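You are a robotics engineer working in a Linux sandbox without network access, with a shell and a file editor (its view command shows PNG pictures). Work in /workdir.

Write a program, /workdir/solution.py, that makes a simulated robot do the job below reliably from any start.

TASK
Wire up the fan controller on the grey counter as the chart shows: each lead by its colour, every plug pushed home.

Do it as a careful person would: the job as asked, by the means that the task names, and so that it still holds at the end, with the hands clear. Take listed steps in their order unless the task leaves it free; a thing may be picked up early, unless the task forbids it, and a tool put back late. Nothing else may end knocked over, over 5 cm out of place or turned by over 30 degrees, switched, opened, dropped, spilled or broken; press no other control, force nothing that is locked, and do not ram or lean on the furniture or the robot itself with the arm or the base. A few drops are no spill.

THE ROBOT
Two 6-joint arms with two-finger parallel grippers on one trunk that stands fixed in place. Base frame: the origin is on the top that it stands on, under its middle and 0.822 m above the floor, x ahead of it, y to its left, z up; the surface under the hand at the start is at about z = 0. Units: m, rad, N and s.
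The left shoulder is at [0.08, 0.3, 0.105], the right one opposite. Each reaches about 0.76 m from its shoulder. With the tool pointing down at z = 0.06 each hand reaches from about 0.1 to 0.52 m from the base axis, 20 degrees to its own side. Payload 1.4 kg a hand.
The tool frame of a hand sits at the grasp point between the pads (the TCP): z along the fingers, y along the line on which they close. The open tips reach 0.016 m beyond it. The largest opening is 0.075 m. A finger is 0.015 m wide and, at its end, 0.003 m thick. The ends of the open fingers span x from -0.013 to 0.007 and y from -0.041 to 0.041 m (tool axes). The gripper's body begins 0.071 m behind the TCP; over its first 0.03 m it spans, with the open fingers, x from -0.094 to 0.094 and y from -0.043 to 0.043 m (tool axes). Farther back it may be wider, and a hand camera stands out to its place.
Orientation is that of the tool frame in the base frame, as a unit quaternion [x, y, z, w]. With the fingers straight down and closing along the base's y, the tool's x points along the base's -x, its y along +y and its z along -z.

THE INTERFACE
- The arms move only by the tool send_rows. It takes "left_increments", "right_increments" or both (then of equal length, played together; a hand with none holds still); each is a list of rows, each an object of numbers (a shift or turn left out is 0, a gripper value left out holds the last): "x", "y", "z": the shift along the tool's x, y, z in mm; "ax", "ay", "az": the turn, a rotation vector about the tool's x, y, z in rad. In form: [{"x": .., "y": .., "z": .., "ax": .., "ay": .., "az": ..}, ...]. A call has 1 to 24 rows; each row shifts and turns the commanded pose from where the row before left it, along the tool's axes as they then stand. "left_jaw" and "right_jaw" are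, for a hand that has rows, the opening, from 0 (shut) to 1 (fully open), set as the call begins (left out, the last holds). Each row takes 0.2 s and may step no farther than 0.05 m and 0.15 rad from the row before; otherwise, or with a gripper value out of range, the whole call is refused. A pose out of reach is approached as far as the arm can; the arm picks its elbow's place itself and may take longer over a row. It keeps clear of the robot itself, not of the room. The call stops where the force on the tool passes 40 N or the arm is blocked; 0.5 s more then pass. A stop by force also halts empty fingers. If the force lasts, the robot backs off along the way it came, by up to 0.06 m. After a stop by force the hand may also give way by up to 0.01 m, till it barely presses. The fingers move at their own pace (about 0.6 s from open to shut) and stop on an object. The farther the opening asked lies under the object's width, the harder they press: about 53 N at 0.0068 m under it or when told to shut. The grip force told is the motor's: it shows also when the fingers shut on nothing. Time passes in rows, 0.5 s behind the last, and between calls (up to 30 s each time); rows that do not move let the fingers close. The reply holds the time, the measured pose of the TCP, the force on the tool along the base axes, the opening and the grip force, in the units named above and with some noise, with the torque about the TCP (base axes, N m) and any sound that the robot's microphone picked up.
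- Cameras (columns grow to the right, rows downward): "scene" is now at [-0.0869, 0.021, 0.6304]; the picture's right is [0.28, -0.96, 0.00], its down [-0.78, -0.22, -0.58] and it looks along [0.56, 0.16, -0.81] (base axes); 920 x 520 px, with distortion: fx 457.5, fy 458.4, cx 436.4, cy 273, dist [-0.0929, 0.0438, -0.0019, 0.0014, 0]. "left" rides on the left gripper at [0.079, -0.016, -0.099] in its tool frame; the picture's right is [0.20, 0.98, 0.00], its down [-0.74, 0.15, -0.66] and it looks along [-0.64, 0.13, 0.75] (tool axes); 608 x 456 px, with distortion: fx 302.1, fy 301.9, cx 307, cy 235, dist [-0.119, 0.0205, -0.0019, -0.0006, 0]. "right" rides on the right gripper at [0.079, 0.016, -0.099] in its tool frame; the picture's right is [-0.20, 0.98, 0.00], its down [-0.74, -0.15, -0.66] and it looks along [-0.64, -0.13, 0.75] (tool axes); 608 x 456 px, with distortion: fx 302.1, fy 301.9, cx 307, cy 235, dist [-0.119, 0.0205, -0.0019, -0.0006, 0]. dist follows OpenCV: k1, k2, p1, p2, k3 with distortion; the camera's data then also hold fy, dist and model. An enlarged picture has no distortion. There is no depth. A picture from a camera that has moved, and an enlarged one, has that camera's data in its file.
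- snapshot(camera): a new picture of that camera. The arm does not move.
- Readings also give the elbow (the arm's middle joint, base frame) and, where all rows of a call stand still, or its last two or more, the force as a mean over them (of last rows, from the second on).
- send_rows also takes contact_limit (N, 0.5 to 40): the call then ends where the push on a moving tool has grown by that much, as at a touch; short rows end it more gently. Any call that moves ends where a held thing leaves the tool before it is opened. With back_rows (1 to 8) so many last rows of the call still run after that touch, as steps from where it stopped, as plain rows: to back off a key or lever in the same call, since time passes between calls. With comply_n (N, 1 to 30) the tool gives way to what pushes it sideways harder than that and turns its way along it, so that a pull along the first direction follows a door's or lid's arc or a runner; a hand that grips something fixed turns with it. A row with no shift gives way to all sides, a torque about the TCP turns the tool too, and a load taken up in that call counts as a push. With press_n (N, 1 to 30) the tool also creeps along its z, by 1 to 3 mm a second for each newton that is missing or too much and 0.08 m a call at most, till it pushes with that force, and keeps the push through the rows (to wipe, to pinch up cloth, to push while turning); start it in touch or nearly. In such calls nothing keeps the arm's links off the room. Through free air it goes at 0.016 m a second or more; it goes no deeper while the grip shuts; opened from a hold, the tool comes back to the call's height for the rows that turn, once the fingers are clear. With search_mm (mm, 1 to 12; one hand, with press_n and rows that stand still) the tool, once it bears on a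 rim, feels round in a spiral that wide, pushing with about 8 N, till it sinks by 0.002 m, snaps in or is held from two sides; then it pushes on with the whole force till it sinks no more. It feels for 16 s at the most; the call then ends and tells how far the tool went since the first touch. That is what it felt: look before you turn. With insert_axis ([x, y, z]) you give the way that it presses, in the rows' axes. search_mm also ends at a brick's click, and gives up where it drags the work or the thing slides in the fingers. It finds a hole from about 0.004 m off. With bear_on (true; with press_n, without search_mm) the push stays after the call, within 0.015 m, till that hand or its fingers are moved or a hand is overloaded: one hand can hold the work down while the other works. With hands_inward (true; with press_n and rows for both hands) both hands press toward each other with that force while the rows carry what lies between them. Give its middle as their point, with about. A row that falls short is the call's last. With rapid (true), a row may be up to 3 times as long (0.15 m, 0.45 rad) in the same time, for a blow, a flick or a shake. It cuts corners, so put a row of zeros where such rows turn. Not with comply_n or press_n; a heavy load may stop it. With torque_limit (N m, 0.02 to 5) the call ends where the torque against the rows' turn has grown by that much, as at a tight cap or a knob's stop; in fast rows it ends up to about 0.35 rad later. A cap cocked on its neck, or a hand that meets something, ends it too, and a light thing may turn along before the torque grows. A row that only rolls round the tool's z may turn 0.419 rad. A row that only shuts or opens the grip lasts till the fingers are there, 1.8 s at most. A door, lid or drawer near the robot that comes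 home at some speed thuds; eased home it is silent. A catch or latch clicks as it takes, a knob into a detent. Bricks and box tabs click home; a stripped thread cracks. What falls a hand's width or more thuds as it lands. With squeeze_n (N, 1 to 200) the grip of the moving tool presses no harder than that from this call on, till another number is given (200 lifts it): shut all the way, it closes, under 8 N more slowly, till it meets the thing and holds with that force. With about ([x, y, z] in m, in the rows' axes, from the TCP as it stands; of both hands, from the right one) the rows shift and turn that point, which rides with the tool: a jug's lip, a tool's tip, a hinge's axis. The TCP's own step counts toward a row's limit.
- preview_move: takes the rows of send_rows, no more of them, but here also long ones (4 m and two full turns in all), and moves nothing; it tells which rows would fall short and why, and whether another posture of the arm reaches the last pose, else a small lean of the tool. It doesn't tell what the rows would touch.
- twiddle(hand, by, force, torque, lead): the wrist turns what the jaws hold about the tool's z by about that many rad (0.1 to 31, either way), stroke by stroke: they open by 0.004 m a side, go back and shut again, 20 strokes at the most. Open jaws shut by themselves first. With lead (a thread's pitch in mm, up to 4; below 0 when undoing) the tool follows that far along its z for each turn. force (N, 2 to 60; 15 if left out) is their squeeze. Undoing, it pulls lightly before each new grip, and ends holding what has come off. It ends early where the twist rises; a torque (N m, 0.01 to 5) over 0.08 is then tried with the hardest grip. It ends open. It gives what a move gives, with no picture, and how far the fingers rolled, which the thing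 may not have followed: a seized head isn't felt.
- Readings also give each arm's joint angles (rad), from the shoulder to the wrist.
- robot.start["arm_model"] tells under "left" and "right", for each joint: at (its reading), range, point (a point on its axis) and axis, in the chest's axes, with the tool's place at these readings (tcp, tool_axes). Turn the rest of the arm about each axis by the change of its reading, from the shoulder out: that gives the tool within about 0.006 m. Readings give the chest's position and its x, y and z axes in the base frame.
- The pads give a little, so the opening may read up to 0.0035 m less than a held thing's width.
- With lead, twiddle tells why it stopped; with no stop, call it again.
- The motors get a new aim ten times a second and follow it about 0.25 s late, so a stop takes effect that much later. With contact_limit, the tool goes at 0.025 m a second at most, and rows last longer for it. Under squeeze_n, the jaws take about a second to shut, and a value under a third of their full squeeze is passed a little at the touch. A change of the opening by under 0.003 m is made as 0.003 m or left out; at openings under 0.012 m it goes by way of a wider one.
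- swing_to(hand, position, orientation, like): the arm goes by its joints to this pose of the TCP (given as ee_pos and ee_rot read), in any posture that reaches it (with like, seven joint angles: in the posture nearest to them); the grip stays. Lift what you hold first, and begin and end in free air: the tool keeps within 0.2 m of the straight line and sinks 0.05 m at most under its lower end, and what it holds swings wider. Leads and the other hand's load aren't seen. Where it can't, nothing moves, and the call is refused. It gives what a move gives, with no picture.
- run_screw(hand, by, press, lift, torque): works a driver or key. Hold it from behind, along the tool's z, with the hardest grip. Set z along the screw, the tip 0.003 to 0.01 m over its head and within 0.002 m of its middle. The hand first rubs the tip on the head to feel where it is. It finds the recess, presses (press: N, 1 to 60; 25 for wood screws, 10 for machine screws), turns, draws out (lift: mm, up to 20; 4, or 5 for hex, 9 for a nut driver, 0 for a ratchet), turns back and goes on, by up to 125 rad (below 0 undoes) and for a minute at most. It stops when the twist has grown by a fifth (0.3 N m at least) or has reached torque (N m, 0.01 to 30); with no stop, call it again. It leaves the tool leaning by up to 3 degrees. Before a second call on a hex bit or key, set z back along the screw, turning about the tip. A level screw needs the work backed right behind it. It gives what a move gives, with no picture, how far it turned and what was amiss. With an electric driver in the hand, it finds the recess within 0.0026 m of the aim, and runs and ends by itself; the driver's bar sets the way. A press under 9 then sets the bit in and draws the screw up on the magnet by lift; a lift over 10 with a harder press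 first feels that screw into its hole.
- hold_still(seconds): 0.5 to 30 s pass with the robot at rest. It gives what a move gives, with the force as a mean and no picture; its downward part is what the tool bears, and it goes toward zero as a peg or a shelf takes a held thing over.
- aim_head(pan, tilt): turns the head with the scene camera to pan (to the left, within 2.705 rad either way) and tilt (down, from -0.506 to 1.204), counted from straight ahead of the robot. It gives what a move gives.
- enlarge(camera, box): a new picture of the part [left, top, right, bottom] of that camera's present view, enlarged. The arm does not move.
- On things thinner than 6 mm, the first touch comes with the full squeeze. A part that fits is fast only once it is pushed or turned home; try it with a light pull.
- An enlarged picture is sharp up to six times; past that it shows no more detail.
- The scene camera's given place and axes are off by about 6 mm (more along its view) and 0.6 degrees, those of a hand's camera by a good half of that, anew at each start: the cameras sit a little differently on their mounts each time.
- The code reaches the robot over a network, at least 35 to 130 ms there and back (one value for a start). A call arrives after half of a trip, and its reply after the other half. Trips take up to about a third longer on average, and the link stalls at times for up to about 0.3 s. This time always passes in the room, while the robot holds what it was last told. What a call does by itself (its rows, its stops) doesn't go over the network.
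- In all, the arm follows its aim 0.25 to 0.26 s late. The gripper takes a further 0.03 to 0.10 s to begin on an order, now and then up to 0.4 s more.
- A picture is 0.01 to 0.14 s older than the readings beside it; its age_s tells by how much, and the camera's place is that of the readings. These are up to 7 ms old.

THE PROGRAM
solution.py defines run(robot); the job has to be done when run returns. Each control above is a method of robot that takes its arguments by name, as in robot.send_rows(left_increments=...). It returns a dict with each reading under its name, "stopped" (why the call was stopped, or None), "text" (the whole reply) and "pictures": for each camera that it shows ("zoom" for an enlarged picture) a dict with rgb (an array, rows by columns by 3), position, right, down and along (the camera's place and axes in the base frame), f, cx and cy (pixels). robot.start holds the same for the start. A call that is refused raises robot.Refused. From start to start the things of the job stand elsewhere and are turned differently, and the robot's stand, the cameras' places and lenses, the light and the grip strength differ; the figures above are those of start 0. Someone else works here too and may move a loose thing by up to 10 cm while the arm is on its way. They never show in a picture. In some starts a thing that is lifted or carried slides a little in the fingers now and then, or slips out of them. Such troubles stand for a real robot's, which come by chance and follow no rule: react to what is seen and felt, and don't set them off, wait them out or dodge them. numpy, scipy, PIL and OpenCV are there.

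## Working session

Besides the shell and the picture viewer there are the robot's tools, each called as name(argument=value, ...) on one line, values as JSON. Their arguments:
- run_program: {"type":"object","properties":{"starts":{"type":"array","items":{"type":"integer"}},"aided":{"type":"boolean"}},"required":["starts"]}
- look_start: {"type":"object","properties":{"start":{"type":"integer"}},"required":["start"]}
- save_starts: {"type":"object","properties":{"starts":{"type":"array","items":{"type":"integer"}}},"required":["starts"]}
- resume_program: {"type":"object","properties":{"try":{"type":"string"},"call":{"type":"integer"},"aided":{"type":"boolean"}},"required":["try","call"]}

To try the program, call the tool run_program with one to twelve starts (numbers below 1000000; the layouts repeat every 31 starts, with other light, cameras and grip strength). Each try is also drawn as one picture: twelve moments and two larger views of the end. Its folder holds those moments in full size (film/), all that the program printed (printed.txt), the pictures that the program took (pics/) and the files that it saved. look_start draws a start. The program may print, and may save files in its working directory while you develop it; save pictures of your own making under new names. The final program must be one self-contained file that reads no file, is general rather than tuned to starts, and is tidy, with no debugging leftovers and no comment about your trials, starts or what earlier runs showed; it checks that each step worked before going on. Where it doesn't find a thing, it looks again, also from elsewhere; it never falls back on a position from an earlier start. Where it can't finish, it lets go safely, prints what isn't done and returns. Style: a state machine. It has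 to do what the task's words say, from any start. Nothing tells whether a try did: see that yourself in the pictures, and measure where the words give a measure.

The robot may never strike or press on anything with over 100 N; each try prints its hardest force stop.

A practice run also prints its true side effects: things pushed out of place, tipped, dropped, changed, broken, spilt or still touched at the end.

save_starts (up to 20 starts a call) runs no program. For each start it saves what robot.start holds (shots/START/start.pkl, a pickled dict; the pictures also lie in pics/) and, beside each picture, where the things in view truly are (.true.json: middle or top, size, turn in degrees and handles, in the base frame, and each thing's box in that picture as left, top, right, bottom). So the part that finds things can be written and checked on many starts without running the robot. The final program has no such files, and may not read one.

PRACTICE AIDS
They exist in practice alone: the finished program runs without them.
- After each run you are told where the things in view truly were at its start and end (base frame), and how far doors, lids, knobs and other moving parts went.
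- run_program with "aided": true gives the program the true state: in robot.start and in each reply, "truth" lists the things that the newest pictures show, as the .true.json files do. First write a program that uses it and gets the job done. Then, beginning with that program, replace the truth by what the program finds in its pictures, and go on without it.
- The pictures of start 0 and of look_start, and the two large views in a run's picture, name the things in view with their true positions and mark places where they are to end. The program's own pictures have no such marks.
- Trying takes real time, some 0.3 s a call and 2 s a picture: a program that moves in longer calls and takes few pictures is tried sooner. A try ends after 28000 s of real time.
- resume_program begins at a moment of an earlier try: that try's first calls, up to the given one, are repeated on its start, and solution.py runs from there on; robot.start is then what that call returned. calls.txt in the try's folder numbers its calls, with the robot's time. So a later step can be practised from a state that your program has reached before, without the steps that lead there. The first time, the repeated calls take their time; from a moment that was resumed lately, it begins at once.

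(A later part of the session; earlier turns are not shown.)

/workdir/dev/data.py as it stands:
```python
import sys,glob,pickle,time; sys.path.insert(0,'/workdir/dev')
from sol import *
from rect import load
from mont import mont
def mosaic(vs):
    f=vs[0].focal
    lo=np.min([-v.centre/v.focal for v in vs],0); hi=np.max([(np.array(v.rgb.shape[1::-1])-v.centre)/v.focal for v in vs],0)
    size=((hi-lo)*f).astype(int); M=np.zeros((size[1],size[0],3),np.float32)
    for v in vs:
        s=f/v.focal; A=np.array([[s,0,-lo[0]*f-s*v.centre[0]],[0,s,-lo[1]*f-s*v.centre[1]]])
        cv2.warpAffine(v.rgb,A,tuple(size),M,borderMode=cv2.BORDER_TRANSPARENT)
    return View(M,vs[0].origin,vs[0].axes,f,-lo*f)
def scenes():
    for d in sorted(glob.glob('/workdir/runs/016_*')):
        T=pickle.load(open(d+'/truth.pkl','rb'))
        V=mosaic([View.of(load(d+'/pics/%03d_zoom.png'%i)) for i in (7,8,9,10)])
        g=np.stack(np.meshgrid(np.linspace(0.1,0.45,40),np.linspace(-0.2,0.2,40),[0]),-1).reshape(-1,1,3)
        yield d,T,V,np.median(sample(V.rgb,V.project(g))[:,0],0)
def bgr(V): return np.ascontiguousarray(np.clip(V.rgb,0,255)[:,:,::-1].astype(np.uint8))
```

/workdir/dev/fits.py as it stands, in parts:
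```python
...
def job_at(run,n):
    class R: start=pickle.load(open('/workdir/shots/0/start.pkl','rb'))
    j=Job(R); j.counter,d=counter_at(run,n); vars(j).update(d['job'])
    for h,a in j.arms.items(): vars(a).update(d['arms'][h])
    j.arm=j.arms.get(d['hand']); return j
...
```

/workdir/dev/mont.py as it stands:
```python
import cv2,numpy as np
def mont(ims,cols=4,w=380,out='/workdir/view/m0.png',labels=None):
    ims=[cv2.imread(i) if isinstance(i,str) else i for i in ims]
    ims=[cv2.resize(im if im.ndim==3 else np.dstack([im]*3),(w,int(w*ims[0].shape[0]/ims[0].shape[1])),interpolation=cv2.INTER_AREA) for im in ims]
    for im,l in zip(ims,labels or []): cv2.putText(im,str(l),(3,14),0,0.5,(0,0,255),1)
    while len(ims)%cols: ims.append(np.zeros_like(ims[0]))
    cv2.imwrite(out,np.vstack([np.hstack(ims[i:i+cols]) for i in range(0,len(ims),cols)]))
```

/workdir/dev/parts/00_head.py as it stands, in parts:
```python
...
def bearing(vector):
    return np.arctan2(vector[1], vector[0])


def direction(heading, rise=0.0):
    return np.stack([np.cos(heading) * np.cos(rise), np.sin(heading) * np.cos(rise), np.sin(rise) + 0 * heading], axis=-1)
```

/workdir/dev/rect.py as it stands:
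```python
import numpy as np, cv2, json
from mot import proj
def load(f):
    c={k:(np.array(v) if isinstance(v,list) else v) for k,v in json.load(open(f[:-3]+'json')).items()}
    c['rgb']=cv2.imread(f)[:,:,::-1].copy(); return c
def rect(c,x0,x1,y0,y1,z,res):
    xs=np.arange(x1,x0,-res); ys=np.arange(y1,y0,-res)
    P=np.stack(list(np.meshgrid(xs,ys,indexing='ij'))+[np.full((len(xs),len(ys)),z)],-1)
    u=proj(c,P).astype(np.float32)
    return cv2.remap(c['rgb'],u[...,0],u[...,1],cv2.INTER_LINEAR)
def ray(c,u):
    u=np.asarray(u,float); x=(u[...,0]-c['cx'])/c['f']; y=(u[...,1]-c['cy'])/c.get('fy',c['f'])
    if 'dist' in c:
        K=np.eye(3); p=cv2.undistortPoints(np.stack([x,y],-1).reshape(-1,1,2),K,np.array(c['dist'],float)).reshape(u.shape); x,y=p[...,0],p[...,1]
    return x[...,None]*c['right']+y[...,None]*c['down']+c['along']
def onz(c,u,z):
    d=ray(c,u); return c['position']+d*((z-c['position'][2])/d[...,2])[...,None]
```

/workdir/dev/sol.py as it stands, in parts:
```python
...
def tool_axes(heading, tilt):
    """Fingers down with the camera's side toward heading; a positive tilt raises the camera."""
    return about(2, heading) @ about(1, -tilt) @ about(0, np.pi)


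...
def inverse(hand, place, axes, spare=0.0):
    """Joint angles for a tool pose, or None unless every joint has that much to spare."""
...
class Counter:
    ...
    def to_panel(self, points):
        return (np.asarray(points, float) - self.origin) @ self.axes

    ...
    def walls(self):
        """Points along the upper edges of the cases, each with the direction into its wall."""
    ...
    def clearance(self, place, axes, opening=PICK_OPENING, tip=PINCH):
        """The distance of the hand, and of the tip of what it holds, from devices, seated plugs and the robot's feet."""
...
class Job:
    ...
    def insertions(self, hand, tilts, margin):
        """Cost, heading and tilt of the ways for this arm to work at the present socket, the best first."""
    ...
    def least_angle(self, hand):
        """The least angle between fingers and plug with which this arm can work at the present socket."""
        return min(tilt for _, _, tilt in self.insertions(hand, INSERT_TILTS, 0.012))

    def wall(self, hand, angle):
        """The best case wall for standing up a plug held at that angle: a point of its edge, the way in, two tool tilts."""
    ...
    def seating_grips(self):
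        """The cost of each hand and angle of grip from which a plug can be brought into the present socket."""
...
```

```bash
cd /workdir; cat dev/parts/30_arm.py dev/parts/40_world.py
```

```text
# --------------------------------------------------------------------------- the arms

def enlarge(robot, camera, box):
    reply = robot.enlarge(camera=camera, box=[int(round(edge)) for edge in box])
    return View.of(reply["pictures"]["zoom"])


def mosaic(robot, camera, low, high):
    """The part of a camera's view between two corners, taken in four enlargements."""
    size = (high - low) * 0.51
    return stitch([enlarge(robot, camera, [*corner, *(corner + size)]) for corner in product(*zip(low, high - size))])


class Arm:
    """One arm: its readings, the pose that it was last told, and its hand camera."""

    def __init__(self, robot, hand):
        self.robot, self.hand = robot, hand
        self.heard = ""
        self.read(robot.start)
        self.told = self.place, self.axes
        picture = robot.start["pictures"][hand]
        lens = View.of(picture)
        self.lens = View(lens.rgb, (lens.origin - self.place) @ self.axes, lens.axes @ self.axes, lens.focal, lens.centre)
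        self.grey = None
        self.offsets = []  # places as the scene camera gave them, and how far off this hand found them
        self.parked = False

    def read(self, reply):
        hand, side = self.hand, SIDE[self.hand]
        self.place = np.array(reply[hand + "_ee_pos"], float)
        self.axes = Rotation.from_quat(reply[hand + "_ee_rot"]).as_matrix()
        self.force = np.array(reply[hand + "_wrist_force"], float)
        self.opening = reply[hand + "_gripper_width"]
        angles = reply[hand + "_joint angles"]
        self.joints = np.array([-side * angles[0], angles[1], angles[3], angles[4],
                                -side * (angles[5] - np.pi / 2), -side * angles[6]])
        self.stopped = reply.get("stopped")
        self.heard += "".join(line for line in reply.get("text", "").splitlines() if line.startswith("heard"))

    @property
    def posture(self):
        """The joint angles that the arm was last told."""
        joints = inverse(self.hand, *self.told, -0.5)
        return self.joints if joints is None else joints

    def play(self, poses, step, rest=0, opening=None, **options):
        """Leads the tool along straight lines through poses; False if it was stopped or fell short."""
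        if opening is not None:
            options[self.hand + "_jaw"] = opening / FULL_OPENING
        path = [self.told]
        for place, axes in poses:
            start, start_axes = path[-1]
            turn = Rotation.from_matrix(start_axes.T @ axes).as_rotvec()
            count = int(np.ceil(max(norm(place - start) / step, norm(turn) / 0.14)))
            path += [(start + (place - start) * part, start_axes @ Rotation.from_rotvec(turn * part).as_matrix())
                     for part in np.arange(1, count + 1) / max(count, 1)]
        path += path[-1:] * rest
        return all(self.send(path[first:first + 25], options) for first in range(0, len(path) - 1, 24))

    def send(self, path, options):
        rows = [dict(zip(("x", "y", "z", "ax", "ay", "az"), map(float, [
            *(end[0] - start[0]) @ start[1] * 1000, *Rotation.from_matrix(start[1].T @ end[1]).as_rotvec()])))
                for start, end in zip(path, path[1:])]
        reply = self.robot.send_rows(**{self.hand + "_increments": rows}, **options)
        self.read(reply)
        self.told, self.parked = path[-1], False
        if "out of reach" in reply["text"]:
            self.told = self.place, self.axes
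            return False
        if self.stopped:
            named = re.search(r"stopped in row (\d+)", reply["text"])
            row = max(int(named[1]), 1) if named else len(rows)
            (start, _), (end, axes) = path[row - 1:row + 1]
            line = unit(end - start)
            self.told = end + line * (line @ (self.place - end)), axes
        return not self.stopped

    def shift(self, offset, turn=np.eye(3), step=0.02, **options):
        """Shifts and turns the told pose (base axes)."""
        return self.play([(self.told[0] + offset, turn @ self.told[1])], step, **options)

    def rise(self, height, step=0.01):
        """Lifts the tool; the hand swings outward where the wrist could not follow otherwise."""
        return self.follow([at_height(self.hand, self.posture, self.told[0][2] + height)], step)

    def where(self, point):
        """Where the readings put a point of the tool."""
        return self.place + self.axes @ point

    def steer(self, point, goal, turn=np.eye(3), step=0.004):
        """Takes a point of the tool from where the readings put it to a goal."""
        return self.shift(goal - self.place - turn @ self.axes @ point, turn, step, rest=1)

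    def lower(self, place):
        """Lowers the tool toward a place in short steps; False if it comes to bear on something."""
        resting, way = self.force[2], place - self.place
        count = int(np.ceil(norm(way) / 0.004))
        for _ in range(count):
            if not self.shift(way / count) or self.force[2] - resting > TOUCH_FORCE:
                return False
        return True

    def grip(self, opening, **options):
        self.play([], 1, rest=4, opening=opening, **options)

    def follow(self, postures, step=0.03, **options):
        """Goes through postures along straight lines of the joints."""
        poses = []
        for start, end in zip([self.posture, *postures], postures):
            for count in range(1, 200):
                leg = [forward(self.hand, start + (end - start) * part / count) for part in range(count + 1)]
                if all(norm(a[0] - b[0]) < step and np.trace(a[1].T @ b[1]) > 1 + 2 * np.cos(0.13)
                       for a, b in zip(leg, leg[1:])):
                    break
            poses += leg[1:]
        return self.play(poses, step, **options)

    def solve(self, place, axes):
        joints = inverse(self.hand, place, axes, -0.05)
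        if joints is None:
            raise Setback("the place is out of reach")
        return joints

    def settle(self, offset, turn=np.eye(3)):
        """Shifts and turns the tool finely: each joint arrives as if the hand sank, so that it always lags alike."""
        place, axes = self.told[0] + offset, turn @ self.told[1]
        joints = self.solve(place, axes)
        rising = self.solve(place + 0.006 * UP, axes) - joints
        run_up = np.where(rising < -1e-6, -1, 1) * np.maximum(abs(rising), 2.5 * JOINT_LAG)
        return self.follow([joints + run_up, joints], step=0.004, rest=2)

    def bear(self, place, axes, point, force):
        """Goes toward a pose with the soft wrist braced for a downward push of a point of the tool."""
        joints = self.solve(place, axes)
        joints[3:] -= force * jacobian(self.hand, joints, point)[2, 3:] / WRIST_STIFFNESS
        return self.follow([joints], step=0.003, rest=1)

    def own_place(self, place):
        """Where this arm's readings will put a place that the scene camera gave."""
        weights = [1 / (0.05 ** 2 + norm(place - seen) ** 2) for seen, _ in self.offsets]
        return place + sum(weight * offset for weight, (_, offset) in zip(weights, self.offsets)) / (5 + sum(weights))

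    def holds_plug(self):
        return 0.0075 < self.opening < 0.0135

    def look(self, point, width):
        """An enlargement round a point (tool frame), that many of the camera's pixels wide; a view in the tool frame."""
        size = np.array(self.lens.rgb.shape[1::-1], float)
        half = size * min(width / size[0], 1) / 2
        middle = np.clip(self.lens.project(point), half, size - half)
        view = enlarge(self.robot, self.hand, [*(middle - half), *(middle + half)])
        return View(view.rgb, self.lens.origin, self.lens.axes, view.focal, view.centre)

    def in_base(self, view, axes):
        return View(view.rgb, self.place + axes @ view.origin, view.axes @ axes.T, view.focal, view.centre)

    def look_at(self, point, width):
        return self.in_base(self.look((point - self.place) @ self.axes, width), self.axes)

    def look_round(self):
        """All that the hand camera sees, in the base frame."""
        view = mosaic(self.robot, self.hand, np.zeros(2), np.array(self.lens.rgb.shape[1::-1]))
        return self.in_base(View(view.rgb, self.lens.origin, self.lens.axes, view.focal, view.centre), self.axes)

    def calibrate(self):
        """Finds the hand camera's true place and the counter's colour in it, over three backgrounds."""
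        side, views, greys = SIDE[self.hand], [], []
        for x, y in ((0.30, 0.28), (0.27, 0.26), (0.24, 0.24), (0.27, 0.20), (0.30, 0.16)):
            place, axes = np.array([x, y * side, 0.13]), tool_axes(-side * 1.9, 0.15)
            self.follow([self.solve(place, axes)], opening=FULL_OPENING)
            views.append(self.look(PINCH, 270))
            greys.append(np.median(views[-1].rgb[:150].reshape(-1, 3), axis=0))
            if len(views) >= 2:
                origin, score = fit_hand_camera(views)
                if score > 0.55:
                    self.lens.origin = origin
                    break
        self.grey = np.median(greys, axis=0)


class Stroke:
    """A straight push of a pin's tip, down from where the arm stands, in steps of two millimetres."""

    def __init__(self, arm, tip, gap):
        self.arm, self.tip, self.travel = arm, tip, gap - 0.001
        (self.start, self.axes), self.resting = arm.told, arm.force[2]
        self.force, self.touched, arm.heard = 0, False, ""

    @property
    def snapped(self):
        return "snap" in self.arm.heard

    def advance(self, steps, limit):
        """Goes on by that many steps at most; True if the force has reached its limit. A snap lowers the limit."""
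        for _ in range(steps):
            self.travel += 0.002
            self.arm.bear(self.start - self.travel * UP, self.axes, self.tip, (self.force + 3) * self.touched)
            self.force = self.arm.force[2] - self.resting
            self.touched |= self.force > TOUCH_FORCE
            if self.arm.stopped or self.force > min(limit, HOME_FORCE if self.snapped else limit):
                return True
        return False

    def ease(self):
        """Takes the load off and leaves the pin where it is."""
        self.arm.bear(self.start - (self.travel - 0.0005 * self.force) * UP, self.axes, self.tip, 0)


# --------------------------------------------------------------------------- the counter

@dataclass
class Grip:
    """A hand's way to take a plug: tilted along it, rolled round it, the pin toward the camera's side unless flipped."""
    hand: str
    tilt: float
    roll: float = 0.0
    flipped: bool = False


class Plug:
    """A loose plug: the middle of its body, where its pin points and how far that dips."""
    radius, pinch = RADIUS, REACH - BODY / 2

    def __init__(self, centre, axis, score=1.0):
        self.centre, self.heading, self.score = centre, bearing(axis), score
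        self.dip = np.arcsin(-axis[2]) if axis[2] < -0.42 else 0.0
        self.axis = direction(self.heading, -self.dip)

    def grasp(self, grip):
        """The tool pose that takes it, with the fingers' ends down on what it lies on."""
        axes = tool_axes(self.heading + np.pi * grip.flipped, grip.tilt)
        axes = Rotation.from_rotvec(grip.roll * direction(self.heading)).as_matrix() @ axes
        pinch = self.centre - self.axis * (0 if grip.flipped else self.pinch)
        lowest = ((FINGER_ENDS - PINCH) @ axes[2]).min()
        return pinch - axes @ PINCH - (0 if self.dip else lowest + self.radius) * UP, axes


class Cable(Plug):
    """A straight piece of a lead's cable, by which a plug that the fingers cannot get round is drawn into the open."""
    radius, pinch = CABLE_RADIUS, 0

    def carried(self, plug, rest):
        """Where it goes as that plug goes to rest."""
        turn = about(2, rest.heading - plug.heading)
        centre = rest.centre + turn @ (self.centre - plug.centre)
        return Cable(np.array([*centre[:2], self.radius]), turn @ self.axis)


class Counter:
    """What the scene camera knows: the devices, the seated plugs and the loose leads."""

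    def __init__(self, robot):
        self.robot = robot
        self.origin = self.axes = self.view = self.grey = self.lens = None
        self.fixed_colours, self.maps, self.seated = {}, {}, {}

    def to_base(self, points):
        return self.origin + np.asarray(points, float) @ self.axes.T

    def to_panel(self, points):
        return (np.asarray(points, float) - self.origin) @ self.axes

    def socket(self, name):
        return self.to_base([*SOCKETS[name], TOP])

    def walls(self):
        """Points along the upper edges of the cases, each with the direction into its wall."""
        for x0, x1, y0, y1, top in CASES:
            for x in np.linspace(x0 + 0.019, x1 - 0.019, 3):
                yield self.to_base([x, y0, top]), self.axes[:, 1]
                yield self.to_base([x, y1, top]), -self.axes[:, 1]
            for y in np.linspace(y0 + 0.019, y1 - 0.019, int((y1 - y0) / 0.024)):
                yield self.to_base([x1, y, top]), -self.axes[:, 0]

    def aim(self, pan, tilt):
        self.robot.aim_head(pan=pan, tilt=tilt)
        self.lens = View.of(self.robot.snapshot(camera="scene")["pictures"]["scene"])

    def photograph(self):
        """Takes a sharp picture of the working area."""
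        corners = self.lens.project([[0.05, 0.62, 0], [0.6, 0.62, TOP], [0.6, -0.36, TOP], [0.05, -0.25, 0]])
        low, high = np.maximum(corners.min(axis=0), 0), np.minimum(corners.max(axis=0), self.lens.rgb.shape[1::-1])
        self.view = mosaic(self.robot, "scene", low, high)
        bare = lattice(np.linspace(0.1, 0.45, 40), np.linspace(-0.2, 0.2, 40), [0])
        self.grey = np.median(sample(self.view.rgb, self.view.project(bare)), axis=0)
        self.maps = {}

    def find_devices(self):
        self.photograph()
        place, turn, score = fit_panel(self.view)
        if score < 0.45:
            return False
        self.origin, self.axes = np.array([*place, 0]), about(2, turn)
        devices = self.cover(np.vstack([CASES, TABS, BACKDROP]), 0.004)
        for colour in PIN_LENGTH:
            fixed = (devices & (self.view.colour_map(colour, self.grey) > 0.3)).astype(np.uint8)
            for hand, radius in (("left", 0.04), ("right", 0.06)) if colour == "white" else ():
                for point in link_points(hand, PARK[hand]):
                    cv2.circle(fixed, self.view.project(point).astype(int).tolist(), int(radius * self.view.scale(point)), 1, -1)
            self.fixed_colours[colour] = cv2.dilate(fixed, np.ones((3, 3), np.uint8)) > 0
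        return True

    def cover(self, blocks, margin):
        """The pixels of the scene picture that show these blocks."""
        image = np.zeros(self.view.rgb.shape[:2], np.uint8)
        for x0, x1, y0, y1, top in blocks:
            corners = list(product((x0 - margin, x1 + margin), (y0 - margin, y1 + margin), (0, top + margin)))
            cv2.fillConvexPoly(image, cv2.convexHull(self.view.project(self.to_base(corners)).astype(np.int32)), 1)
        return image > 0

    def colour_map(self, colour):
        if colour not in self.maps:
            self.maps[colour] = self.view.colour_map(colour, self.grey) * ~self.fixed_colours[colour]
        return self.maps[colour]

    def resting_place(self, view, pixel):
        """Where the sight line through a pixel first comes within a plug's radius of the counter or a case."""
        points = np.array([view.at_height(pixel, height) for height in np.linspace(TOP + 0.006, 0.006, 21)])
        meets = block_distance(self.to_panel(points), CASES) < 0.0062
        point = points[meets.argmax() if meets.any() else -1]
        on_counter = 0 < point[0] < self.origin[0] + 0.27 and -0.45 < point[1] < 0.68
        return point if on_counter and block_distance(point, ROBOT_FEET) > 0 else None

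    def sight_margin(self, camera, points):
        """How far the lines from a camera to these points on the counter pass from the upper edges of the cases."""
        rays = camera - points
        return block_distance(self.to_panel(points + rays * (TOP - 0.002 - points[..., 2:]) / rays[..., 2:]), CASES)

    def loose_plugs(self, colour, view, mask, grey):
        """The plugs of that colour that are in no socket, judged by their outline and their edges; the likeliest first."""
        standing = [view.project(self.socket(name) + BODY / 2 * UP)
                    for name, seated in self.seated.items() if seated == colour]
        plugs = []
        for outline, centre, axis in find_plugs(view, mask, lambda pixel: self.resting_place(view, pixel))[:6]:
            if all(norm(view.project(centre) - pixel) > 0.024 * view.scale(centre) for pixel in standing):
                part = view.around(centre, int(0.06 * view.scale(centre)))
                centre, axis, score = fit_loose_plug(part, part.colour_map(colour, grey, True), colour,
                                                     centre, axis, 0.006, 0.3, 0.003)
                plugs.append(Plug(centre, axis, (outline + score) / 2))
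        plugs.sort(key=lambda plug: -plug.score)
        return [plug for plug in plugs[:3] if plug.score > max(plugs[0].score - 0.15, 0.62)]

    def cable(self, colour):
        """The pieces of that lead's cable that lie on the open counter."""
        pieces = find_cable(self.view, self.colour_map(colour), self.to_base([-0.05, 0, 0]), 0.5)
        return [Cable(centre, axis) for centre, axis in pieces
                if (place := self.resting_place(self.view, self.view.project(centre))) is not None and place[2] < 0.008]

    def looks_empty(self, name):
        """Whether a socket that had its plug shows its dark hole in its bright ring again, with no plug over it."""
        middles = self.socket(name) + lattice(*[np.linspace(-0.004, 0.004, 9)] * 2, [0])
        rings = ring_points(middles, np.zeros((len(middles), 2)), 0.006, 16)
        holes, rings = (sample(self.view.rgb, self.view.project(points)) for points in (middles, rings))
        body = self.view.project(self.socket(name) + lattice([0], [-0.002, 0.002], np.linspace(0.01, 0.025, 6)))
        return ((rings.min(axis=(1, 2)) / (holes.max(axis=1) + 10)).max() > 1.55
                and sample(self.colour_map(self.seated[name]), body).mean() < 0.4)

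    def clutter(self, colours):
        """A function that gives the distance of points on the counter from the nearest of these leads."""
        xs, ys = np.arange(-0.05, 0.65, 0.002), np.arange(-0.5, 0.75, 0.002)
        pixels = self.view.project(np.stack(np.broadcast_arrays(xs[:, None], ys, 0.003), axis=-1))
        leads = sample(np.max([self.colour_map(colour) for colour in colours], axis=0), pixels) > 0.6
        distance = cv2.distanceTransform((~leads).astype(np.uint8), cv2.DIST_L2, 3) * 0.002
        return lambda points: sample(distance, (points[:, 1::-1] - [ys[0], xs[0]]) / 0.002)

    def clearance(self, place, axes, opening=PICK_OPENING, tip=PINCH):
        """The distance of the hand, and of the tip of what it holds, from devices, seated plugs and the robot's feet."""
        centres, radii = hand_balls(place, axes, opening)
        centres, radii = np.vstack([centres, place + axes @ tip]), np.append(radii, 0.002)
        standing = [(x - 0.006, x + 0.006, y - 0.006, y + 0.006, TOP + 0.045) for x, y in map(SOCKETS.get, self.seated)]
        distance = np.minimum(block_distance(self.to_panel(centres), np.vstack([CASES, BACKDROP, *standing])),
                              block_distance(centres, ROBOT_FEET))
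        return (distance - radii).min()

    def arch_distance(self, points, finishing=None):
        """How far points are from the upright planes in which the finished leads arch, and one that is being finished."""
        distance = np.ones(len(points))
        for _, *ends in WIRING:
            if set(ends) <= {*self.seated, finishing}:
                start, end = (self.socket(name)[:2] for name in ends)
                part = np.clip((points[:, :2] - start) @ (end - start) / norm(end - start) ** 2, 0, 1)
                distance = np.minimum(distance, norm(points[:, :2] - start - part[:, None] * (end - start), axis=1))
        return distance

    def intrusion(self, place, axes, finishing=None):
        """How much of the hand (0 to 1) is among those arches; a lead that is pushed over stays bent."""
        centres, radii = hand_balls(place, axes, PICK_OPENING)
        return ramp(self.arch_distance(centres, finishing) - radii, 0.05, 0).mean()

    def route(self, hand, start, end, tip):
        """Postures from one to another, round the front of the finished leads and as low as clears everything."""
        def cost(corners):
            poses = [forward(hand, joints) for joints in steps_through(corners, 8)]
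            return sum(norm(place - before[0]) * (1 + 15 * self.intrusion(place, axes))
                       for before, (place, axes) in zip(poses, poses[1:]))

        front = [self.to_base([-0.13, y, 0.1]) for y in (-0.24, -0.1, 0.04, 0.18)]
        options = [[start, *(moved(hand, start + (end - start) * (index + 1) / (count + 1), place)
                             for index, place in enumerate(places)), end]
                   for count in range(3) for places in permutations(front, count)]
        level = steps_through(min((way for way in options if all(joints is not None for joints in way)), key=cost), 6)
        lowest = min(forward(hand, joints)[0][2] for joints in (start, end))
        for height in np.linspace(max(lowest, 0.08), 0.2, 6):
            way = [at_height(hand, joints, height) for joints in level]
            if all(self.clearance(*forward(hand, joints), tip=tip) > 0.025 for joints in way[1:-1]):
                break
        return [*way, end]
```

```bash
cd /workdir; cat /tmp/q13.py; cat dev/fits.py | head -60; sh dev/sum.sh 053_start2 | tail -32
```

```text
import sys; sys.path.insert(0,'/workdir/dev')
from fits import *
for n in map(int,sys.argv[2:]):
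    j=job_at(sys.argv[1],n); p=j.plan.plug
    print(n,j.socket,(p.centre*1000).round(),int(np.degrees(p.heading)),int(np.degrees(p.dip)),{(h[0],int(round(np.degrees(a)))):(round(float(c),2),round(float(j.awkwardness(p,Grip(h,np.pi/2-a))),2),round(float(j.effort(p,Grip(h,np.pi/2-a))),2)) for (h,a),c in j.seating.items()})
    print('   ',[pd(q) for q in sorted(j.plans(p),key=lambda q:q.cost)[:5]])
import sys; sys.path.insert(0,'/workdir/dev')
from data import *
np.set_printoptions(precision=2,suppress=True,linewidth=200)
def fit(run,n,tag='held'):
    f=glob.glob('/workdir/runs/%s/fits/%04d_%s.pkl'%(run,n,tag))[0]; return fitf(f)
def fitf(f):
    j,o,a,fo,c,grey,colour,(args,r)=pickle.load(open(f,'rb'))
    return View(cv2.imdecode(j,1)[:,:,::-1].astype(np.float32),o,a,fo,c),grey,colour,args,r
def draw(view,p,colour):
    im=bgr(view)
    A,B=[c[0] for c in ridge_points(view,*held_pose(p[None]),p[5:],(0,BODY))]
    for a,b in [*zip(A,B),*zip(A,A[1:]),*zip(B,B[1:])]: cv2.line(im,tuple((a*16).astype(int)),tuple((b*16).astype(int)),(255,0,255),1,cv2.LINE_AA,4)
    return im
def pic(run,call):
    d=sorted(glob.glob('/workdir/runs/%s'%run))[-1]
    ks=[int(l.split()[0]) for l in open(d+'/calls.txt') if l.split()[-1]=='enlarge']
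    fs=sorted(glob.glob(d+'/pics/*_zoom.png'),key=lambda f:int(f.split('/')[-1].split('_')[0]))
    return View.of(load(fs[ks.index(call)-len(ks)]))
class Un(pickle.Unpickler):
    def find_class(s,m,n): return type(n,(),{}) if m in('__main__','dbg') else super().find_class(m,n)
def counter_at(run,n):
    d=Un(open(glob.glob('/workdir/runs/%s/st/%d.pkl'%(run,n))[0],'rb')).load(); c=Counter(None); vars(c).update(d['counter'])
    (j,*cam),fixed=pickle.load(open(d['view'],'rb')); c.view=View(cv2.imdecode(j,1)[:,:,::-1].astype(np.float32),*cam)
    c.fixed_colours={k:np.unpackbits(v)[:s[0]*s[1]].reshape(s)>0 for k,(v,s) in fixed.items()}; c.maps={}
    return c,d
def crop(V,p,half=70):
    u=np.maximum(V.project(p).astype(int)-half,0); return View(V.rgb[u[1]:u[1]+2*half,u[0]:u[0]+2*half],V.origin,V.axes,V.focal,V.centre-u)
def job_at(run,n):
    class R: start=pickle.load(open('/workdir/shots/0/start.pkl','rb'))
    j=Job(R); j.counter,d=counter_at(run,n); vars(j).update(d['job'])
    for h,a in j.arms.items(): vars(a).update(d['arms'][h])
    j.arm=j.arms.get(d['hand']); return j
def pd(p): return '%.2f %s t%d r%d f%d %s'%(p.cost,p.grip.hand,np.degrees(p.grip.tilt),np.degrees(p.grip.roll),p.grip.flipped,(list((p.rest.centre[:2]*1000).round().astype(int).tolist()),int(np.degrees(p.rest.heading))) if p.rest else '')
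242 blu blo.FAN L (260,334) c0.41 t13 19/-5/77 24/-7/28 c OK
314 whi con.ALA R (403,-74) c0.99 t-29 F ->(300,0)@105
344 whi con.ALA L (308,-17) c0.49 t2 21/-2/89 22/-4/31 c OK
426 whi buz.ALA R (339,-58) c1.01 t-29 ->(175,-25)@-135
471 whi buz.ALA L (185,-24) c0.37 t32 20/-3/50 21/-4/18 c OK
557 gre con.MEA L (230,2) c0.48 t2 20/-1/89 20/-6/34 c OK
631 gre hub.MEA L (315,-3) c1.08 t0 F ->(175,25)@-149
666 gre hub.MEA L (171,-1) c0.32 t32 21/-5/58 24/-6/20 c OK
743 yel con.PIT L (394,351) c0.32 t32 21/-6/57 24/-7/20 c OK
813 yel hub.PIT L (474,354) c0.44 t32
815 yel hub.PIT L (390,400) c2.06 t-14 ->(272,5)@2 TUG
847 yel hub.PIT L (347,330) c0.51 t32 20/-4/58 24/-8/20 c OK
923 ora bat.LIG R (276,132) c1.39 t-29 ->(250,-350)@-105
958 ora bat.LIG R (258,-302) c0.97 t0 ->(375,-325)@-75
990 ora bat.LIG R (375,-315) c1.05 t0 ->(450,-250)@-59
1023 ora bat.LIG R (451,-250) c1.14 t0 ->(425,-150)@-45
1058 ora bat.LIG R (431,-151) c0.81 t0 ->(425,-150)@-45
1093 ora bat.LIG R (432,-150) c1.11 t0 F ->(425,-150)@-45
1125 ora bat.LIG R (429,-153) c1.61 t14 ->(450,-250)@-59
1158 ora bat.LIG R (451,-247) c1.41 t0 F ->(400,-350)@-75
1191 ora bat.LIG R (403,-321) c1.25 t0 ->(200,0)@135
1222 ora bat.LIG R (176,-29) c1.26 t0 ->(300,-350)@-90
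1254 ora bat.LIG R (307,-334) c1.12 t0 ->(300,-75)@119
1286 ora bat.LIG L (303,-74) c0.84 t-14 ->(325,-75)@105
1319 ora bat.LIG L (325,-79) c0.92 t-14 ->(275,0)@119
1351 ora bat.LIG R (281,-5) c1.07 t-29 F ->(100,-125)@165
1384 ora bat.LIG R (111,-120) c1.13 t0 ->(300,-225)@-59
1416 ora bat.LIG R (298,-220) c1.23 t14 F ->(225,-350)@-105
1448 ora bat.LIG R (233,-313) c1.09 t0 ->(225,-100)@135
1479 ora bat.LIG L (228,-98) c0.93 t-14 ->(200,-150)@135
1511 ora bat.LIG L (204,-153) c0.87 t-14 ->(175,-175)@135
1545 ora bat.LIG R (172,-176) c0.89 t29 ->(150,-200)@150
```

```bash
cd /workdir; cat > /tmp/q14.py <<'E'
import sys; sys.path.insert(0,'/workdir/dev')
from fits import *
j=job_at(sys.argv[1],int(sys.argv[2])); c=j.counter
print(j.socket,(c.socket(j.socket)*1000).round(), np.degrees(bearing(c.axes[:,0])))
for hand in SIDE:
    w=j.insertions(hand,INSERT_TILTS,0.012)
    print(hand,[(round(a,3),int(np.degrees(h)),int(np.degrees(t))) for a,h,t in w[:5]])
    if not w: continue
    print(' least',np.degrees(j.least_angle(hand)))
    for angle in PICK_ANGLES:
        r=j.wall(hand,angle)
        print('  ',int(round(np.degrees(angle))), r and ((c.to_panel(r[0])*1000).round(),int(np.degrees(bearing(r[1]))),np.degrees(r[2:]).round()))
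    angle=np.radians(57)
    socket, least = c.socket(j.socket), max(j.least_angle(hand) - 0.04, INSERT_TILTS[2])
    for (edge,normal) in c.walls():
        res=[]
        for last,skew in product((least,least+.1,least+.2),(0,.3,-.3)):
            inward, first = direction(bearing(normal) + skew), max(min(angle - EASY_LEAN, STEEPEST_TILT), last)
            height = OVER_WALL - 0.036 * (1 - np.cos(angle - first))
            poses = [(edge + up * UP - back * inward - axes @ PIVOT, axes) for up, back, tilt in (
                (0.06, 0.02, first), (0.036 * np.cos(angle - first), 0.006, first), (height, 0.055, first),
                (height, 0.025, first), (OVER_WALL + WALL_SLIDE, 0.006, last))
                for axes in [tool_axes(bearing(inward), -tilt)]]
            ik=[inverse(hand,*p,0.08) is not None for p in poses]
            room=min(c.clearance(place + 0.004 * UP, axes, 0.012) for place, axes in poses)
            res.append(('%d'%sum(ik))+':%d'%(room*1000))
        if any(r[0]!='0' for r in res): print('     ',(c.to_panel(edge)*1000).round(),int(np.degrees(bearing(normal))),' '.join(res))
print(j.seating_grips())
E
python /tmp/q14.py 053_start2 923;  python /tmp/q14.py 053_start4 $(sh dev/sum.sh 053_start4 | grep bat.LIG | head -1 | cut -d' ' -f1)
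```

```text
battery LIGHT [521. -73.  40.] -1.0462314140636055
left []
right [(np.float64(0.015), -153, 23), (np.float64(0.016), -165, 23), (np.float64(0.017), -153, 26), (np.float64(0.017), -142, 23), (np.float64(0.019), -165, 26)]
 least 23.0
   35 (array([ 168., -331.,   40.]), -91, array([26., 26.]))
   46 (array([ 168., -331.,   40.]), -91, array([26., 26.]))
   57 None
   66 None
   76 None
   88 None
      [  75. -105.   40.] 178 3:12 3:12 0:12 3:9 4:12 0:10 5:0 5:3 3:0
      [ 75. -82.  40.] 178 0:12 0:12 0:12 1:9 3:9 0:9 3:-1 5:-1 0:-2
      [ 75. -58.  40.] 178 0:12 0:12 0:12 0:9 0:9 0:9 0:-1 3:-2 0:-1
      [ 168. -160.   40.] -91 0:8 0:8 0:6 0:6 0:8 0:4 0:3 0:7 3:2
      [ 186. -160.   40.] -91 0:8 0:6 0:6 0:6 0:3 0:4 0:3 0:1 1:1
      [ 222. -259.   40.] 178 0:-41 0:-41 0:-38 2:-35 2:-35 0:-33 4:-24 4:-25 3:-25
      [ 222. -232.   40.] 178 0:-41 0:-41 0:-41 0:-35 1:-35 0:-35 3:-24 3:-25 1:-25
      [ 222. -206.   40.] 178 0:-41 0:-41 0:-41 0:-35 0:-35 0:-35 1:-24 3:-25 0:-25
      [ 222. -179.   40.] 178 0:-41 0:-41 0:-41 0:-35 0:-35 0:-35 0:-24 1:-25 0:-25
      [ 168. -405.   40.] 88 2:12 4:12 0:10 2:11 4:12 0:4 1:9 4:11 0:0
      [ 168. -331.   40.] -91 4:1 3:1 5:1 5:2 2:2 5:2 5:3 2:0 5:3
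      [ 186. -405.   40.] 88 1:1 4:0 0:1 0:-3 4:-2 0:-5 0:-8 4:0 0:-10
      [ 186. -331.   40.] -91 4:1 1:0 5:0 4:-2 1:-5 5:-1 5:-7 1:-10 5:0
      [ 203. -405.   40.] 88 0:-5 2:-8 0:-12 0:-8 3:-13 0:-14 0:-17 3:-17 0:-17
      [ 203. -331.   40.] -91 0:-3 0:-12 3:-6 2:-6 0:-14 4:-12 4:-15 0:-17 5:-17
      [ 222. -386.   40.] 178 4:-27 4:-28 3:-18 5:-27 5:-27 5:-16 5:-27 5:-25 5:-19
      [ 222. -368.   40.] 178 3:-24 3:-20 3:-22 5:-24 5:-21 5:-23 5:-23 5:-22 5:-24
      [ 222. -350.   40.] 178 3:-24 3:-18 3:-26 5:-25 5:-16 4:-25 5:-25 5:-19 5:-23
{('right', np.float64(0.6108652381980153)): np.float64(0.2), ('right', np.float64(0.8028514559173916)): np.float64(0.2575958653158129)}
battery LIGHT [523. -23.  40.] -0.0262300894540527
left [(np.float64(0.03), 167, 35), (np.float64(0.03), 156, 35), (np.float64(0.033), 145, 35), (np.float64(0.037), 133, 35), (np.float64(0.039), 122, 35)]
 least 35.0
   35 (array([168., -99.,  40.]), 89, array([33., 33.]))
   46 (array([ 56., 124.,  40.]), -90, array([33., 33.]))
   57 (array([ 56., 124.,  40.]), -90, array([33., 33.]))
   66 (array([ 56., 124.,  40.]), -90, array([33., 33.]))
   76 (array([ 56., 124.,  40.]), -90, array([40., 33.]))
   88 (array([ 56., 124.,  40.]), -90, array([40., 33.]))
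      [ -15. -124.   40.] 89 5:-3 5:-1 5:-3 5:-16 5:-1 5:-15 5:-22 5:-2 5:-15
      [-15. 124.  40.] -90 5:-3 5:-3 5:-1 5:-16 2:-15 5:-1 5:-22 1:-15 5:-2
      [  20. -124.   40.] 89 5:-3 5:-3 5:3 5:-16 5:-16 5:0 5:-17 5:-20 5:-2
      [ 21. 124.  40.] -90 5:-3 5:3 5:-3 5:-16 2:0 5:-16 5:-17 1:-2 5:-20
      [  56. -124.   40.] 89 5:11 5:-1 5:11 5:11 5:-14 5:11 5:10 5:-18 5:10
      [ 56. 124.  40.] -90 5:11 4:11 5:-1 5:11 2:11 5:-14 5:10 1:10 5:-18
      [  75. -105.   40.] 179 5:-1 5:2 5:-1 5:-7 5:0 5:-8 5:-4 5:1 5:-8
      [ 75. -82.  40.] 179 5:-1 5:-2 5:-3 5:-7 5:-8 5:-14 5:-4 5:-5 5:-12
      [ 75. -58.  40.] 179 5:-1 5:-3 5:-2 5:-7 5:-14 5:-8 5:-4 5:-12 5:-5
      [ 75. -35.  40.] 179 5:-1 5:-2 5:-3 5:-7 5:-8 5:-14 5:-4 5:-5 5:-12
      [ 75. -12.  40.] 179 5:-1 5:-3 5:-2 5:-7 5:-14 5:-8 5:-4 5:-12 5:-5
      [75. 12. 40.] 179 5:-1 5:-2 5:-3 5:-7 5:-8 5:-14 5:-4 5:-5 5:-12
      [75. 35. 40.] 179 5:-1 5:-3 5:-2 5:-7 5:-14 5:-8 5:-4 5:-12 5:-5
      [75. 58. 40.] 179 5:-1 5:-2 5:-3 5:-7 5:-8 5:-14 5:-4 5:-5 5:-12
      [75. 82. 40.] 179 5:-1 5:-3 5:-2 5:-7 5:-14 5:-8 5:-4 5:-12 5:-5
      [ 75. 105.  40.] 179 5:-1 5:-1 5:2 5:-7 5:-8 5:0 5:-4 5:-8 5:1
      [168. 162.  40.] 89 0:3 4:1 0:0 0:1 4:0 0:2 0:0 3:-2 0:2
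      [168. 279.  40.] -90 5:-3 2:-3 5:8 5:-16 2:-16 5:4 5:-15 2:-16 5:5
      [186. 162.  40.] 89 0:2 3:1 0:-13 0:1 3:0 0:-14 0:0 3:-2 0:-15
      [185. 279.  40.] -90 4:-3 0:-13 5:-2 5:-15 0:-14 5:-12 5:-14 0:-15 5:-11
      [203. 162.  40.] 89 0:-13 2:-6 0:-24 0:-15 2:-7 0:-28 0:-15 2:-10 0:-28
      [203. 279.  40.] -90 0:-13 0:-25 4:-6 2:-15 0:-29 5:-16 4:-15 0:-27 5:-16
      [222. 181.  40.] 179 5:-23 5:-24 5:-24 5:-16 5:-13 5:-21 5:-15 5:-12 5:-19
      [222. 207.  40.] 179 5:-23 5:-18 5:-24 5:-18 5:-20 5:-13 5:-15 5:-19 5:-13
      [222. 234.  40.] 179 5:-19 5:-14 5:-17 5:-19 5:-13 5:-19 5:-15 5:-14 5:-19
      [222. 260.  40.] 179 5:-15 5:-21 4:-12 5:-15 5:-20 5:-11 5:-15 5:-19 5:-11
      [168.  33.  40.] 89 4:2 5:2 0:2 4:-3 5:3 0:0 3:-11 5:0 0:-3
      [168. 107.  40.] -90 4:4 0:4 5:4 3:1 0:4 5:4 3:-4 0:1 5:0
      [185.  33.  40.] 89 3:2 5:2 0:1 3:-3 5:3 0:-2 2:-10 5:3 0:-4
      [186. 107.  40.] -90 3:4 0:4 5:4 2:1 0:4 5:4 2:-4 0:0 5:2
      [203.  33.  40.] 89 2:0 5:2 0:-5 2:-3 5:-1 0:-9 1:-10 5:-7 0:-12
      [203. 107.  40.] -90 1:4 0:4 5:4 1:1 0:4 5:4 1:-4 0:0 5:0
      [222.  52.  40.] 179 5:-23 5:-24 5:-24 5:-16 5:-21 5:-13 5:-16 5:-21 5:-9
      [222.  70.  40.] 179 5:-23 5:-24 5:-24 5:-21 5:-22 5:-22 5:-21 5:-21 5:-21
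      [222.  88.  40.] 179 5:-23 5:-24 5:-24 5:-15 5:-13 5:-21 5:-16 5:-9 5:-21
      [168. -99.  40.] 89 5:8 5:8 2:8 5:4 5:7 2:8 5:-1 5:1 1:-3
      [168. -18.  40.] -90 0:2 0:2 4:2 0:3 0:3 3:3 0:2 0:3 3:3
      [185. -99.  40.] 89 4:8 5:8 0:8 5:4 5:7 0:7 5:-1 5:4 0:-6
      [185. -18.  40.] -90 0:2 0:2 3:2 0:3 0:3 2:3 0:2 0:3 2:3
      [203. -99.  40.] 89 2:7 5:1 0:8 4:4 5:1 0:7 4:-6 5:1 0:-7
      [203. -18.  40.] -90 0:2 0:2 1:2 0:3 0:3 1:3 0:2 0:3 1:3
      [222. -80.  40.] 179 5:-23 5:-24 5:-24 5:-12 5:-13 5:-13 5:-1 5:-2 5:-2
      [222. -58.  40.] 179 5:-23 5:-24 5:-24 5:-12 5:-13 5:-13 5:-1 5:-2 5:-2
      [222. -37.  40.] 179 5:-23 5:-24 5:-24 5:-12 5:-13 5:-13 5:-1 5:-2 5:-2
      [ 168. -278.   40.] 89 0:-3 0:3 0:-3 0:-16 3:3 0:-16 3:-16 5:4 0:-17
      [ 185. -278.   40.] 89 0:-3 0:-2 0:0 0:-15 1:-12 0:-6 0:-15 3:-11 0:-5
      [ 203. -278.   40.] 89 0:-3 0:-3 0:3 0:-15 0:-16 0:3 0:-15 3:-17 0:4
      [ 222. -259.   40.] 179 0:-23 0:-24 0:-24 0:-12 0:-13 1:-13 3:-1 0:-2 4:-2
      [ 222. -232.   40.] 179 0:-23 0:-24 0:-24 1:-12 0:-13 3:-13 4:-1 0:-2 5:-2
      [ 222. -206.   40.] 179 0:-23 0:-24 2:-24 3:-12 0:-13 4:-13 5:-1 3:-2 5:-2
      [ 222. -179.   40.] 179 3:-23 0:-24 3:-24 4:-12 3:-13 5:-13 5:-1 5:-2 5:-2
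right [(np.float64(0.019), -149, 29), (np.float64(0.021), -160, 29), (np.float64(0.022), -149, 32), (np.float64(0.022), -137, 29), (np.float64(0.024), -160, 32)]
 least 29.000000000000004
   35 (array([ 168., -331.,   40.]), -90, array([32., 32.]))
   46 (array([ 168., -331.,   40.]), -90, array([32., 32.]))
   57 None
   66 None
   76 None
   88 None
      [  75. -105.   40.] 179 0:9 0:11 0:9 0:-1 3:2 0:-1 3:-7 5:0 0:-8
      [ 75. -82.  40.] 179 0:9 0:9 0:9 0:-1 1:-1 0:-3 0:-7 3:-8 0:-14
      [ 75. -58.  40.] 179 0:9 0:9 0:9 0:-1 0:-3 0:-1 0:-7 1:-14 0:-7
      [ 168. -160.   40.] -90 0:6 0:8 0:4 0:3 0:7 0:2 0:1 0:5 3:0
      [ 222. -259.   40.] 179 0:-34 0:-34 0:-33 2:-23 3:-24 0:-24 4:-12 4:-13 1:-13
      [ 222. -232.   40.] 179 0:-34 0:-34 0:-34 0:-23 1:-24 0:-24 3:-12 3:-13 0:-13
      [ 222. -206.   40.] 179 0:-34 0:-34 0:-34 0:-23 0:-24 0:-24 0:-12 3:-13 0:-13
      [ 168. -405.   40.] 89 0:11 3:12 0:4 0:9 2:11 0:0 0:9 2:11 0:-4
      [ 168. -331.   40.] -90 4:2 2:2 5:2 5:3 2:0 5:3 5:3 2:-4 5:3
      [ 185. -405.   40.] 89 0:-3 2:-2 0:-5 0:-8 2:0 0:-10 0:-8 1:1 0:-17
      [ 186. -331.   40.] -90 2:-2 0:-5 4:-1 4:-7 0:-10 5:0 5:-8 0:-15 5:2
      [ 203. -331.   40.] -90 0:-7 0:-14 3:-12 0:-16 0:-17 4:-17 3:-23 0:-16 5:-15
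      [ 222. -386.   40.] 179 4:-27 4:-27 3:-16 5:-27 5:-25 5:-19 5:-24 5:-23 5:-23
      [ 222. -368.   40.] 179 3:-23 3:-21 3:-23 5:-23 5:-22 5:-24 5:-23 5:-24 5:-24
      [ 222. -350.   40.] 179 3:-25 3:-16 3:-25 5:-24 5:-19 5:-23 5:-24 5:-23 5:-21
{('right', np.float64(0.6108652381980153)): np.float64(0.2), ('right', np.float64(0.8028514559173916)): np.float64(0.2575958653158129)}
```

```bash
cd /workdir; ls shots | sort -n | tr '\n' ' '; cat dev/data.py; python - <<'E'
import json,glob
f=sorted(glob.glob('/workdir/shots/2/pics/*scene*.true.json'))[0]
d=json.load(open(f)); print(str(d)[:2500])
E
```

```text
0 1 2 3 4 5 6 7 8 9 10 11 12 13 14 15 16 17 18 19 20 21 22 23 24 25 26 27 28 29 30 31 32 33 62 63 import sys,glob,pickle,time; sys.path.insert(0,'/workdir/dev')
from sol import *
from rect import load
from mont import mont
def mosaic(vs):
    f=vs[0].focal
    lo=np.min([-v.centre/v.focal for v in vs],0); hi=np.max([(np.array(v.rgb.shape[1::-1])-v.centre)/v.focal for v in vs],0)
    size=((hi-lo)*f).astype(int); M=np.zeros((size[1],size[0],3),np.float32)
    for v in vs:
        s=f/v.focal; A=np.array([[s,0,-lo[0]*f-s*v.centre[0]],[0,s,-lo[1]*f-s*v.centre[1]]])
        cv2.warpAffine(v.rgb,A,tuple(size),M,borderMode=cv2.BORDER_TRANSPARENT)
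    return View(M,vs[0].origin,vs[0].axes,f,-lo*f)
def scenes():
    for d in sorted(glob.glob('/workdir/runs/016_*')):
        T=pickle.load(open(d+'/truth.pkl','rb'))
        V=mosaic([View.of(load(d+'/pics/%03d_zoom.png'%i)) for i in (7,8,9,10)])
        g=np.stack(np.meshgrid(np.linspace(0.1,0.45,40),np.linspace(-0.2,0.2,40),[0]),-1).reshape(-1,1,3)
        yield d,T,V,np.median(sample(V.rgb,V.project(g))[:,0],0)
def bgr(V): return np.ascontiguousarray(np.clip(V.rgb,0,255)[:,:,::-1].astype(np.uint8))
{'time_s': 0.0, 'things': [{'name': 'yellow lead', 'centre': [0.354, 0.481, 0.002], 'corners': [[0.416, 0.391, 0.006], [0.332, 0.572, 0.002], [0.299, 0.556, 0.002], [0.376, 0.374, 0.006]], 'top_z': 0.006, 'box': [171, 218, 285, 256]}, {'name': 'yellow plug', 'centre': [0.385, 0.352, 0.006], 'size': [0.012, 0.012, 0.052], 'yaw': -157.0, 'tilt': 90, 'foot_top_z': [0.0, 0.012], 'box': [284, 230, 314, 239]}, {'name': 'yellow plug', 'centre': [0.425, 0.369, 0.006], 'size': [0.012, 0.012, 0.052], 'yaw': 23.0, 'tilt': 90, 'foot_top_z': [0.0, 0.012], 'box': [285, 212, 313, 221]}, {'name': 'green lead', 'centre': [0.23, -0.13, 0.002], 'corners': [[0.267, -0.026, 0.006], [0.223, -0.02, 0.006], [0.199, -0.215, 0.002], [0.237, -0.221, 0.002]], 'top_z': 0.006, 'box': [496, 326, 633, 394]}, {'name': 'green plug', 'centre': [0.227, 0.003, 0.006], 'size': [0.012, 0.012, 0.052], 'yaw': 172.0, 'tilt': 90, 'foot_top_z': [0.0, 0.012], 'box': [464, 341, 497, 354]}, {'name': 'green plug', 'centre': [0.27, -0.003, 0.006], 'size': [0.012, 0.012, 0.052], 'yaw': -8.0, 'tilt': 90, 'foot_top_z': [0.0, 0.012], 'box': [472, 317, 504, 330]}, {'name': 'white lead', 'centre': [0.375, -0.201, 0.004], 'corners': [[0.434, -0.108, 0.006], [0.392, -0.092, 0.007], [0.326, -0.277, 0.003], [0.361, -0.29, 0.008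]], 'top_z': 0.008, 'box': [550, 252, 671, 325]}, {'name': 'white plug', 'centre': [0.401, -0.07, 0.006], 'size': [0.012, 0.012, 0.052], 'yaw': -37.0, 'tilt': 87, 'foot_top_z': [-0.002, 0.015], 'box': [523, 256, 551, 271]}, {'name': 'white plug', 'centre': [0.441, -0.085, 0.006], 'size': [0.012, 0.012, 0.052], 'yaw': -17.0, 'tilt': 90, 'foot_top_z': [-0.001, 0.013], 'box': [532, 241, 561, 254]}, {'name': 'blue lead', 'centre': [0.204, 0.493, 0.002], 'corners': [[0.234, 0.388, 0.006], [0.216, 0.582, 0.002], [0.184, 0.583, 0.002], [0.19, 0.384, 0.006]], 'top_z': 0.006, 'box': [125, 288, 191, 322]}, {'name': 'blue plug', 'centre': [0.192, 0.363, 0.006], 'size': [0.012, 0.012, 0.048], 'yaw': -176.0, 'tilt': 90, 'foot_top_z': [0.0, 0.012], 'box': [254, 323, 263, 330]}, {'name': 'blue plug', 'centre': [0.236, 0.366, 0.006], 'size': [0.012, 0.012, 0.048], 'yaw': -176.0, 'tilt': 90, 'foot_top_z': [0.0, 0.012], 'box': [248, 298, 273, 307]}, {'name': 'red lead', 'centre': [0.229, 0.216, 0.002], 'corners': [[0.269, 0.298, 0.002], [0.236, 0.308, 0.002], [0.183, 0.116, 0.006], [0.226, 0.106, 0.006]], 'top_z': 0.006, 'box': [290, 292, 412, 361]}, {'name': 'red plug', 'centre': [0.178, 0.095, 0.006], 'size
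```

```bash
cd /workdir; cat > dev/layouts.py <<'E'
import sys,json,glob; sys.path.insert(0,'/workdir/dev')
from fits import *
def layouts():
    out={}
    for n in range(31):
        d=json.load(open(sorted(glob.glob('/workdir/shots/%d/pics/*scene*.true.json'%n))[0]))
        out[n]=d['things']
    return out
if __name__=='__main__':
    L=layouts()
    for t in L[2]:
        if 'plug' not in t['name'] and 'lead' not in t['name']: print({k:v for k,v in t.items() if k not in('box',)})
E
python dev/layouts.py | cut -c1-220; python - <<'E'
import sys; sys.path.insert(0,'/workdir/dev')
from fits import *
for r in ('053_start2','053_start4'):
    j=job_at(r,923 if r[-1]=='2' else 0) if r[-1]=='2' else None
    if j: print(j.counter.origin,np.degrees(bearing(j.counter.axes[:,0])))
E
```

```text
[0.34 0.18 0.  ] -1.0462314140636055
```

```bash
cd /workdir; python - <<'E'
import sys; sys.path.insert(0,'/workdir/dev')
from layouts import *
L=layouts()
print([t['name'] for t in L[2]])
d=json.load(open(sorted(glob.glob('/workdir/shots/2/pics/*scene*.true.json'))[0])); print(d.keys())
E
ls runs | grep -c . ; ls runs | sed 's/_start.*//' | uniq -c | tail -45 | tr '\n' ';'; ls runs/016_start* -d | tr '\n' ' '
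```

```text
['yellow lead', 'yellow plug', 'yellow plug', 'green lead', 'green plug', 'green plug', 'white lead', 'white plug', 'white plug', 'blue lead', 'blue plug', 'blue plug', 'red lead', 'red plug', 'red plug', 'orange lead']
dict_keys(['time_s', 'things'])
79
      1 012;      1 013;      1 014;      1 015;      6 016;      1 017;      1 018;      1 019;      1 020;      1 021;      2 022;      1 023;      1 024;      1 025;      1 026;      1 027;      1 028;      1 029;      1 030;      1 031;      1 032;      1 033;      1 034;      1 035;      1 036;      1 037;      1 038;      1 039;      1 040;      1 041;      1 042;      2 043;      3 044;      3 045;      1 046;      1 047;      1 048;      1 049;      1 050;      3 051;      1 052;      6 053;      1 054;      1 055;      8 056;runs/016_start10 runs/016_start17 runs/016_start23 runs/016_start26 runs/016_start30 runs/016_start5 
```

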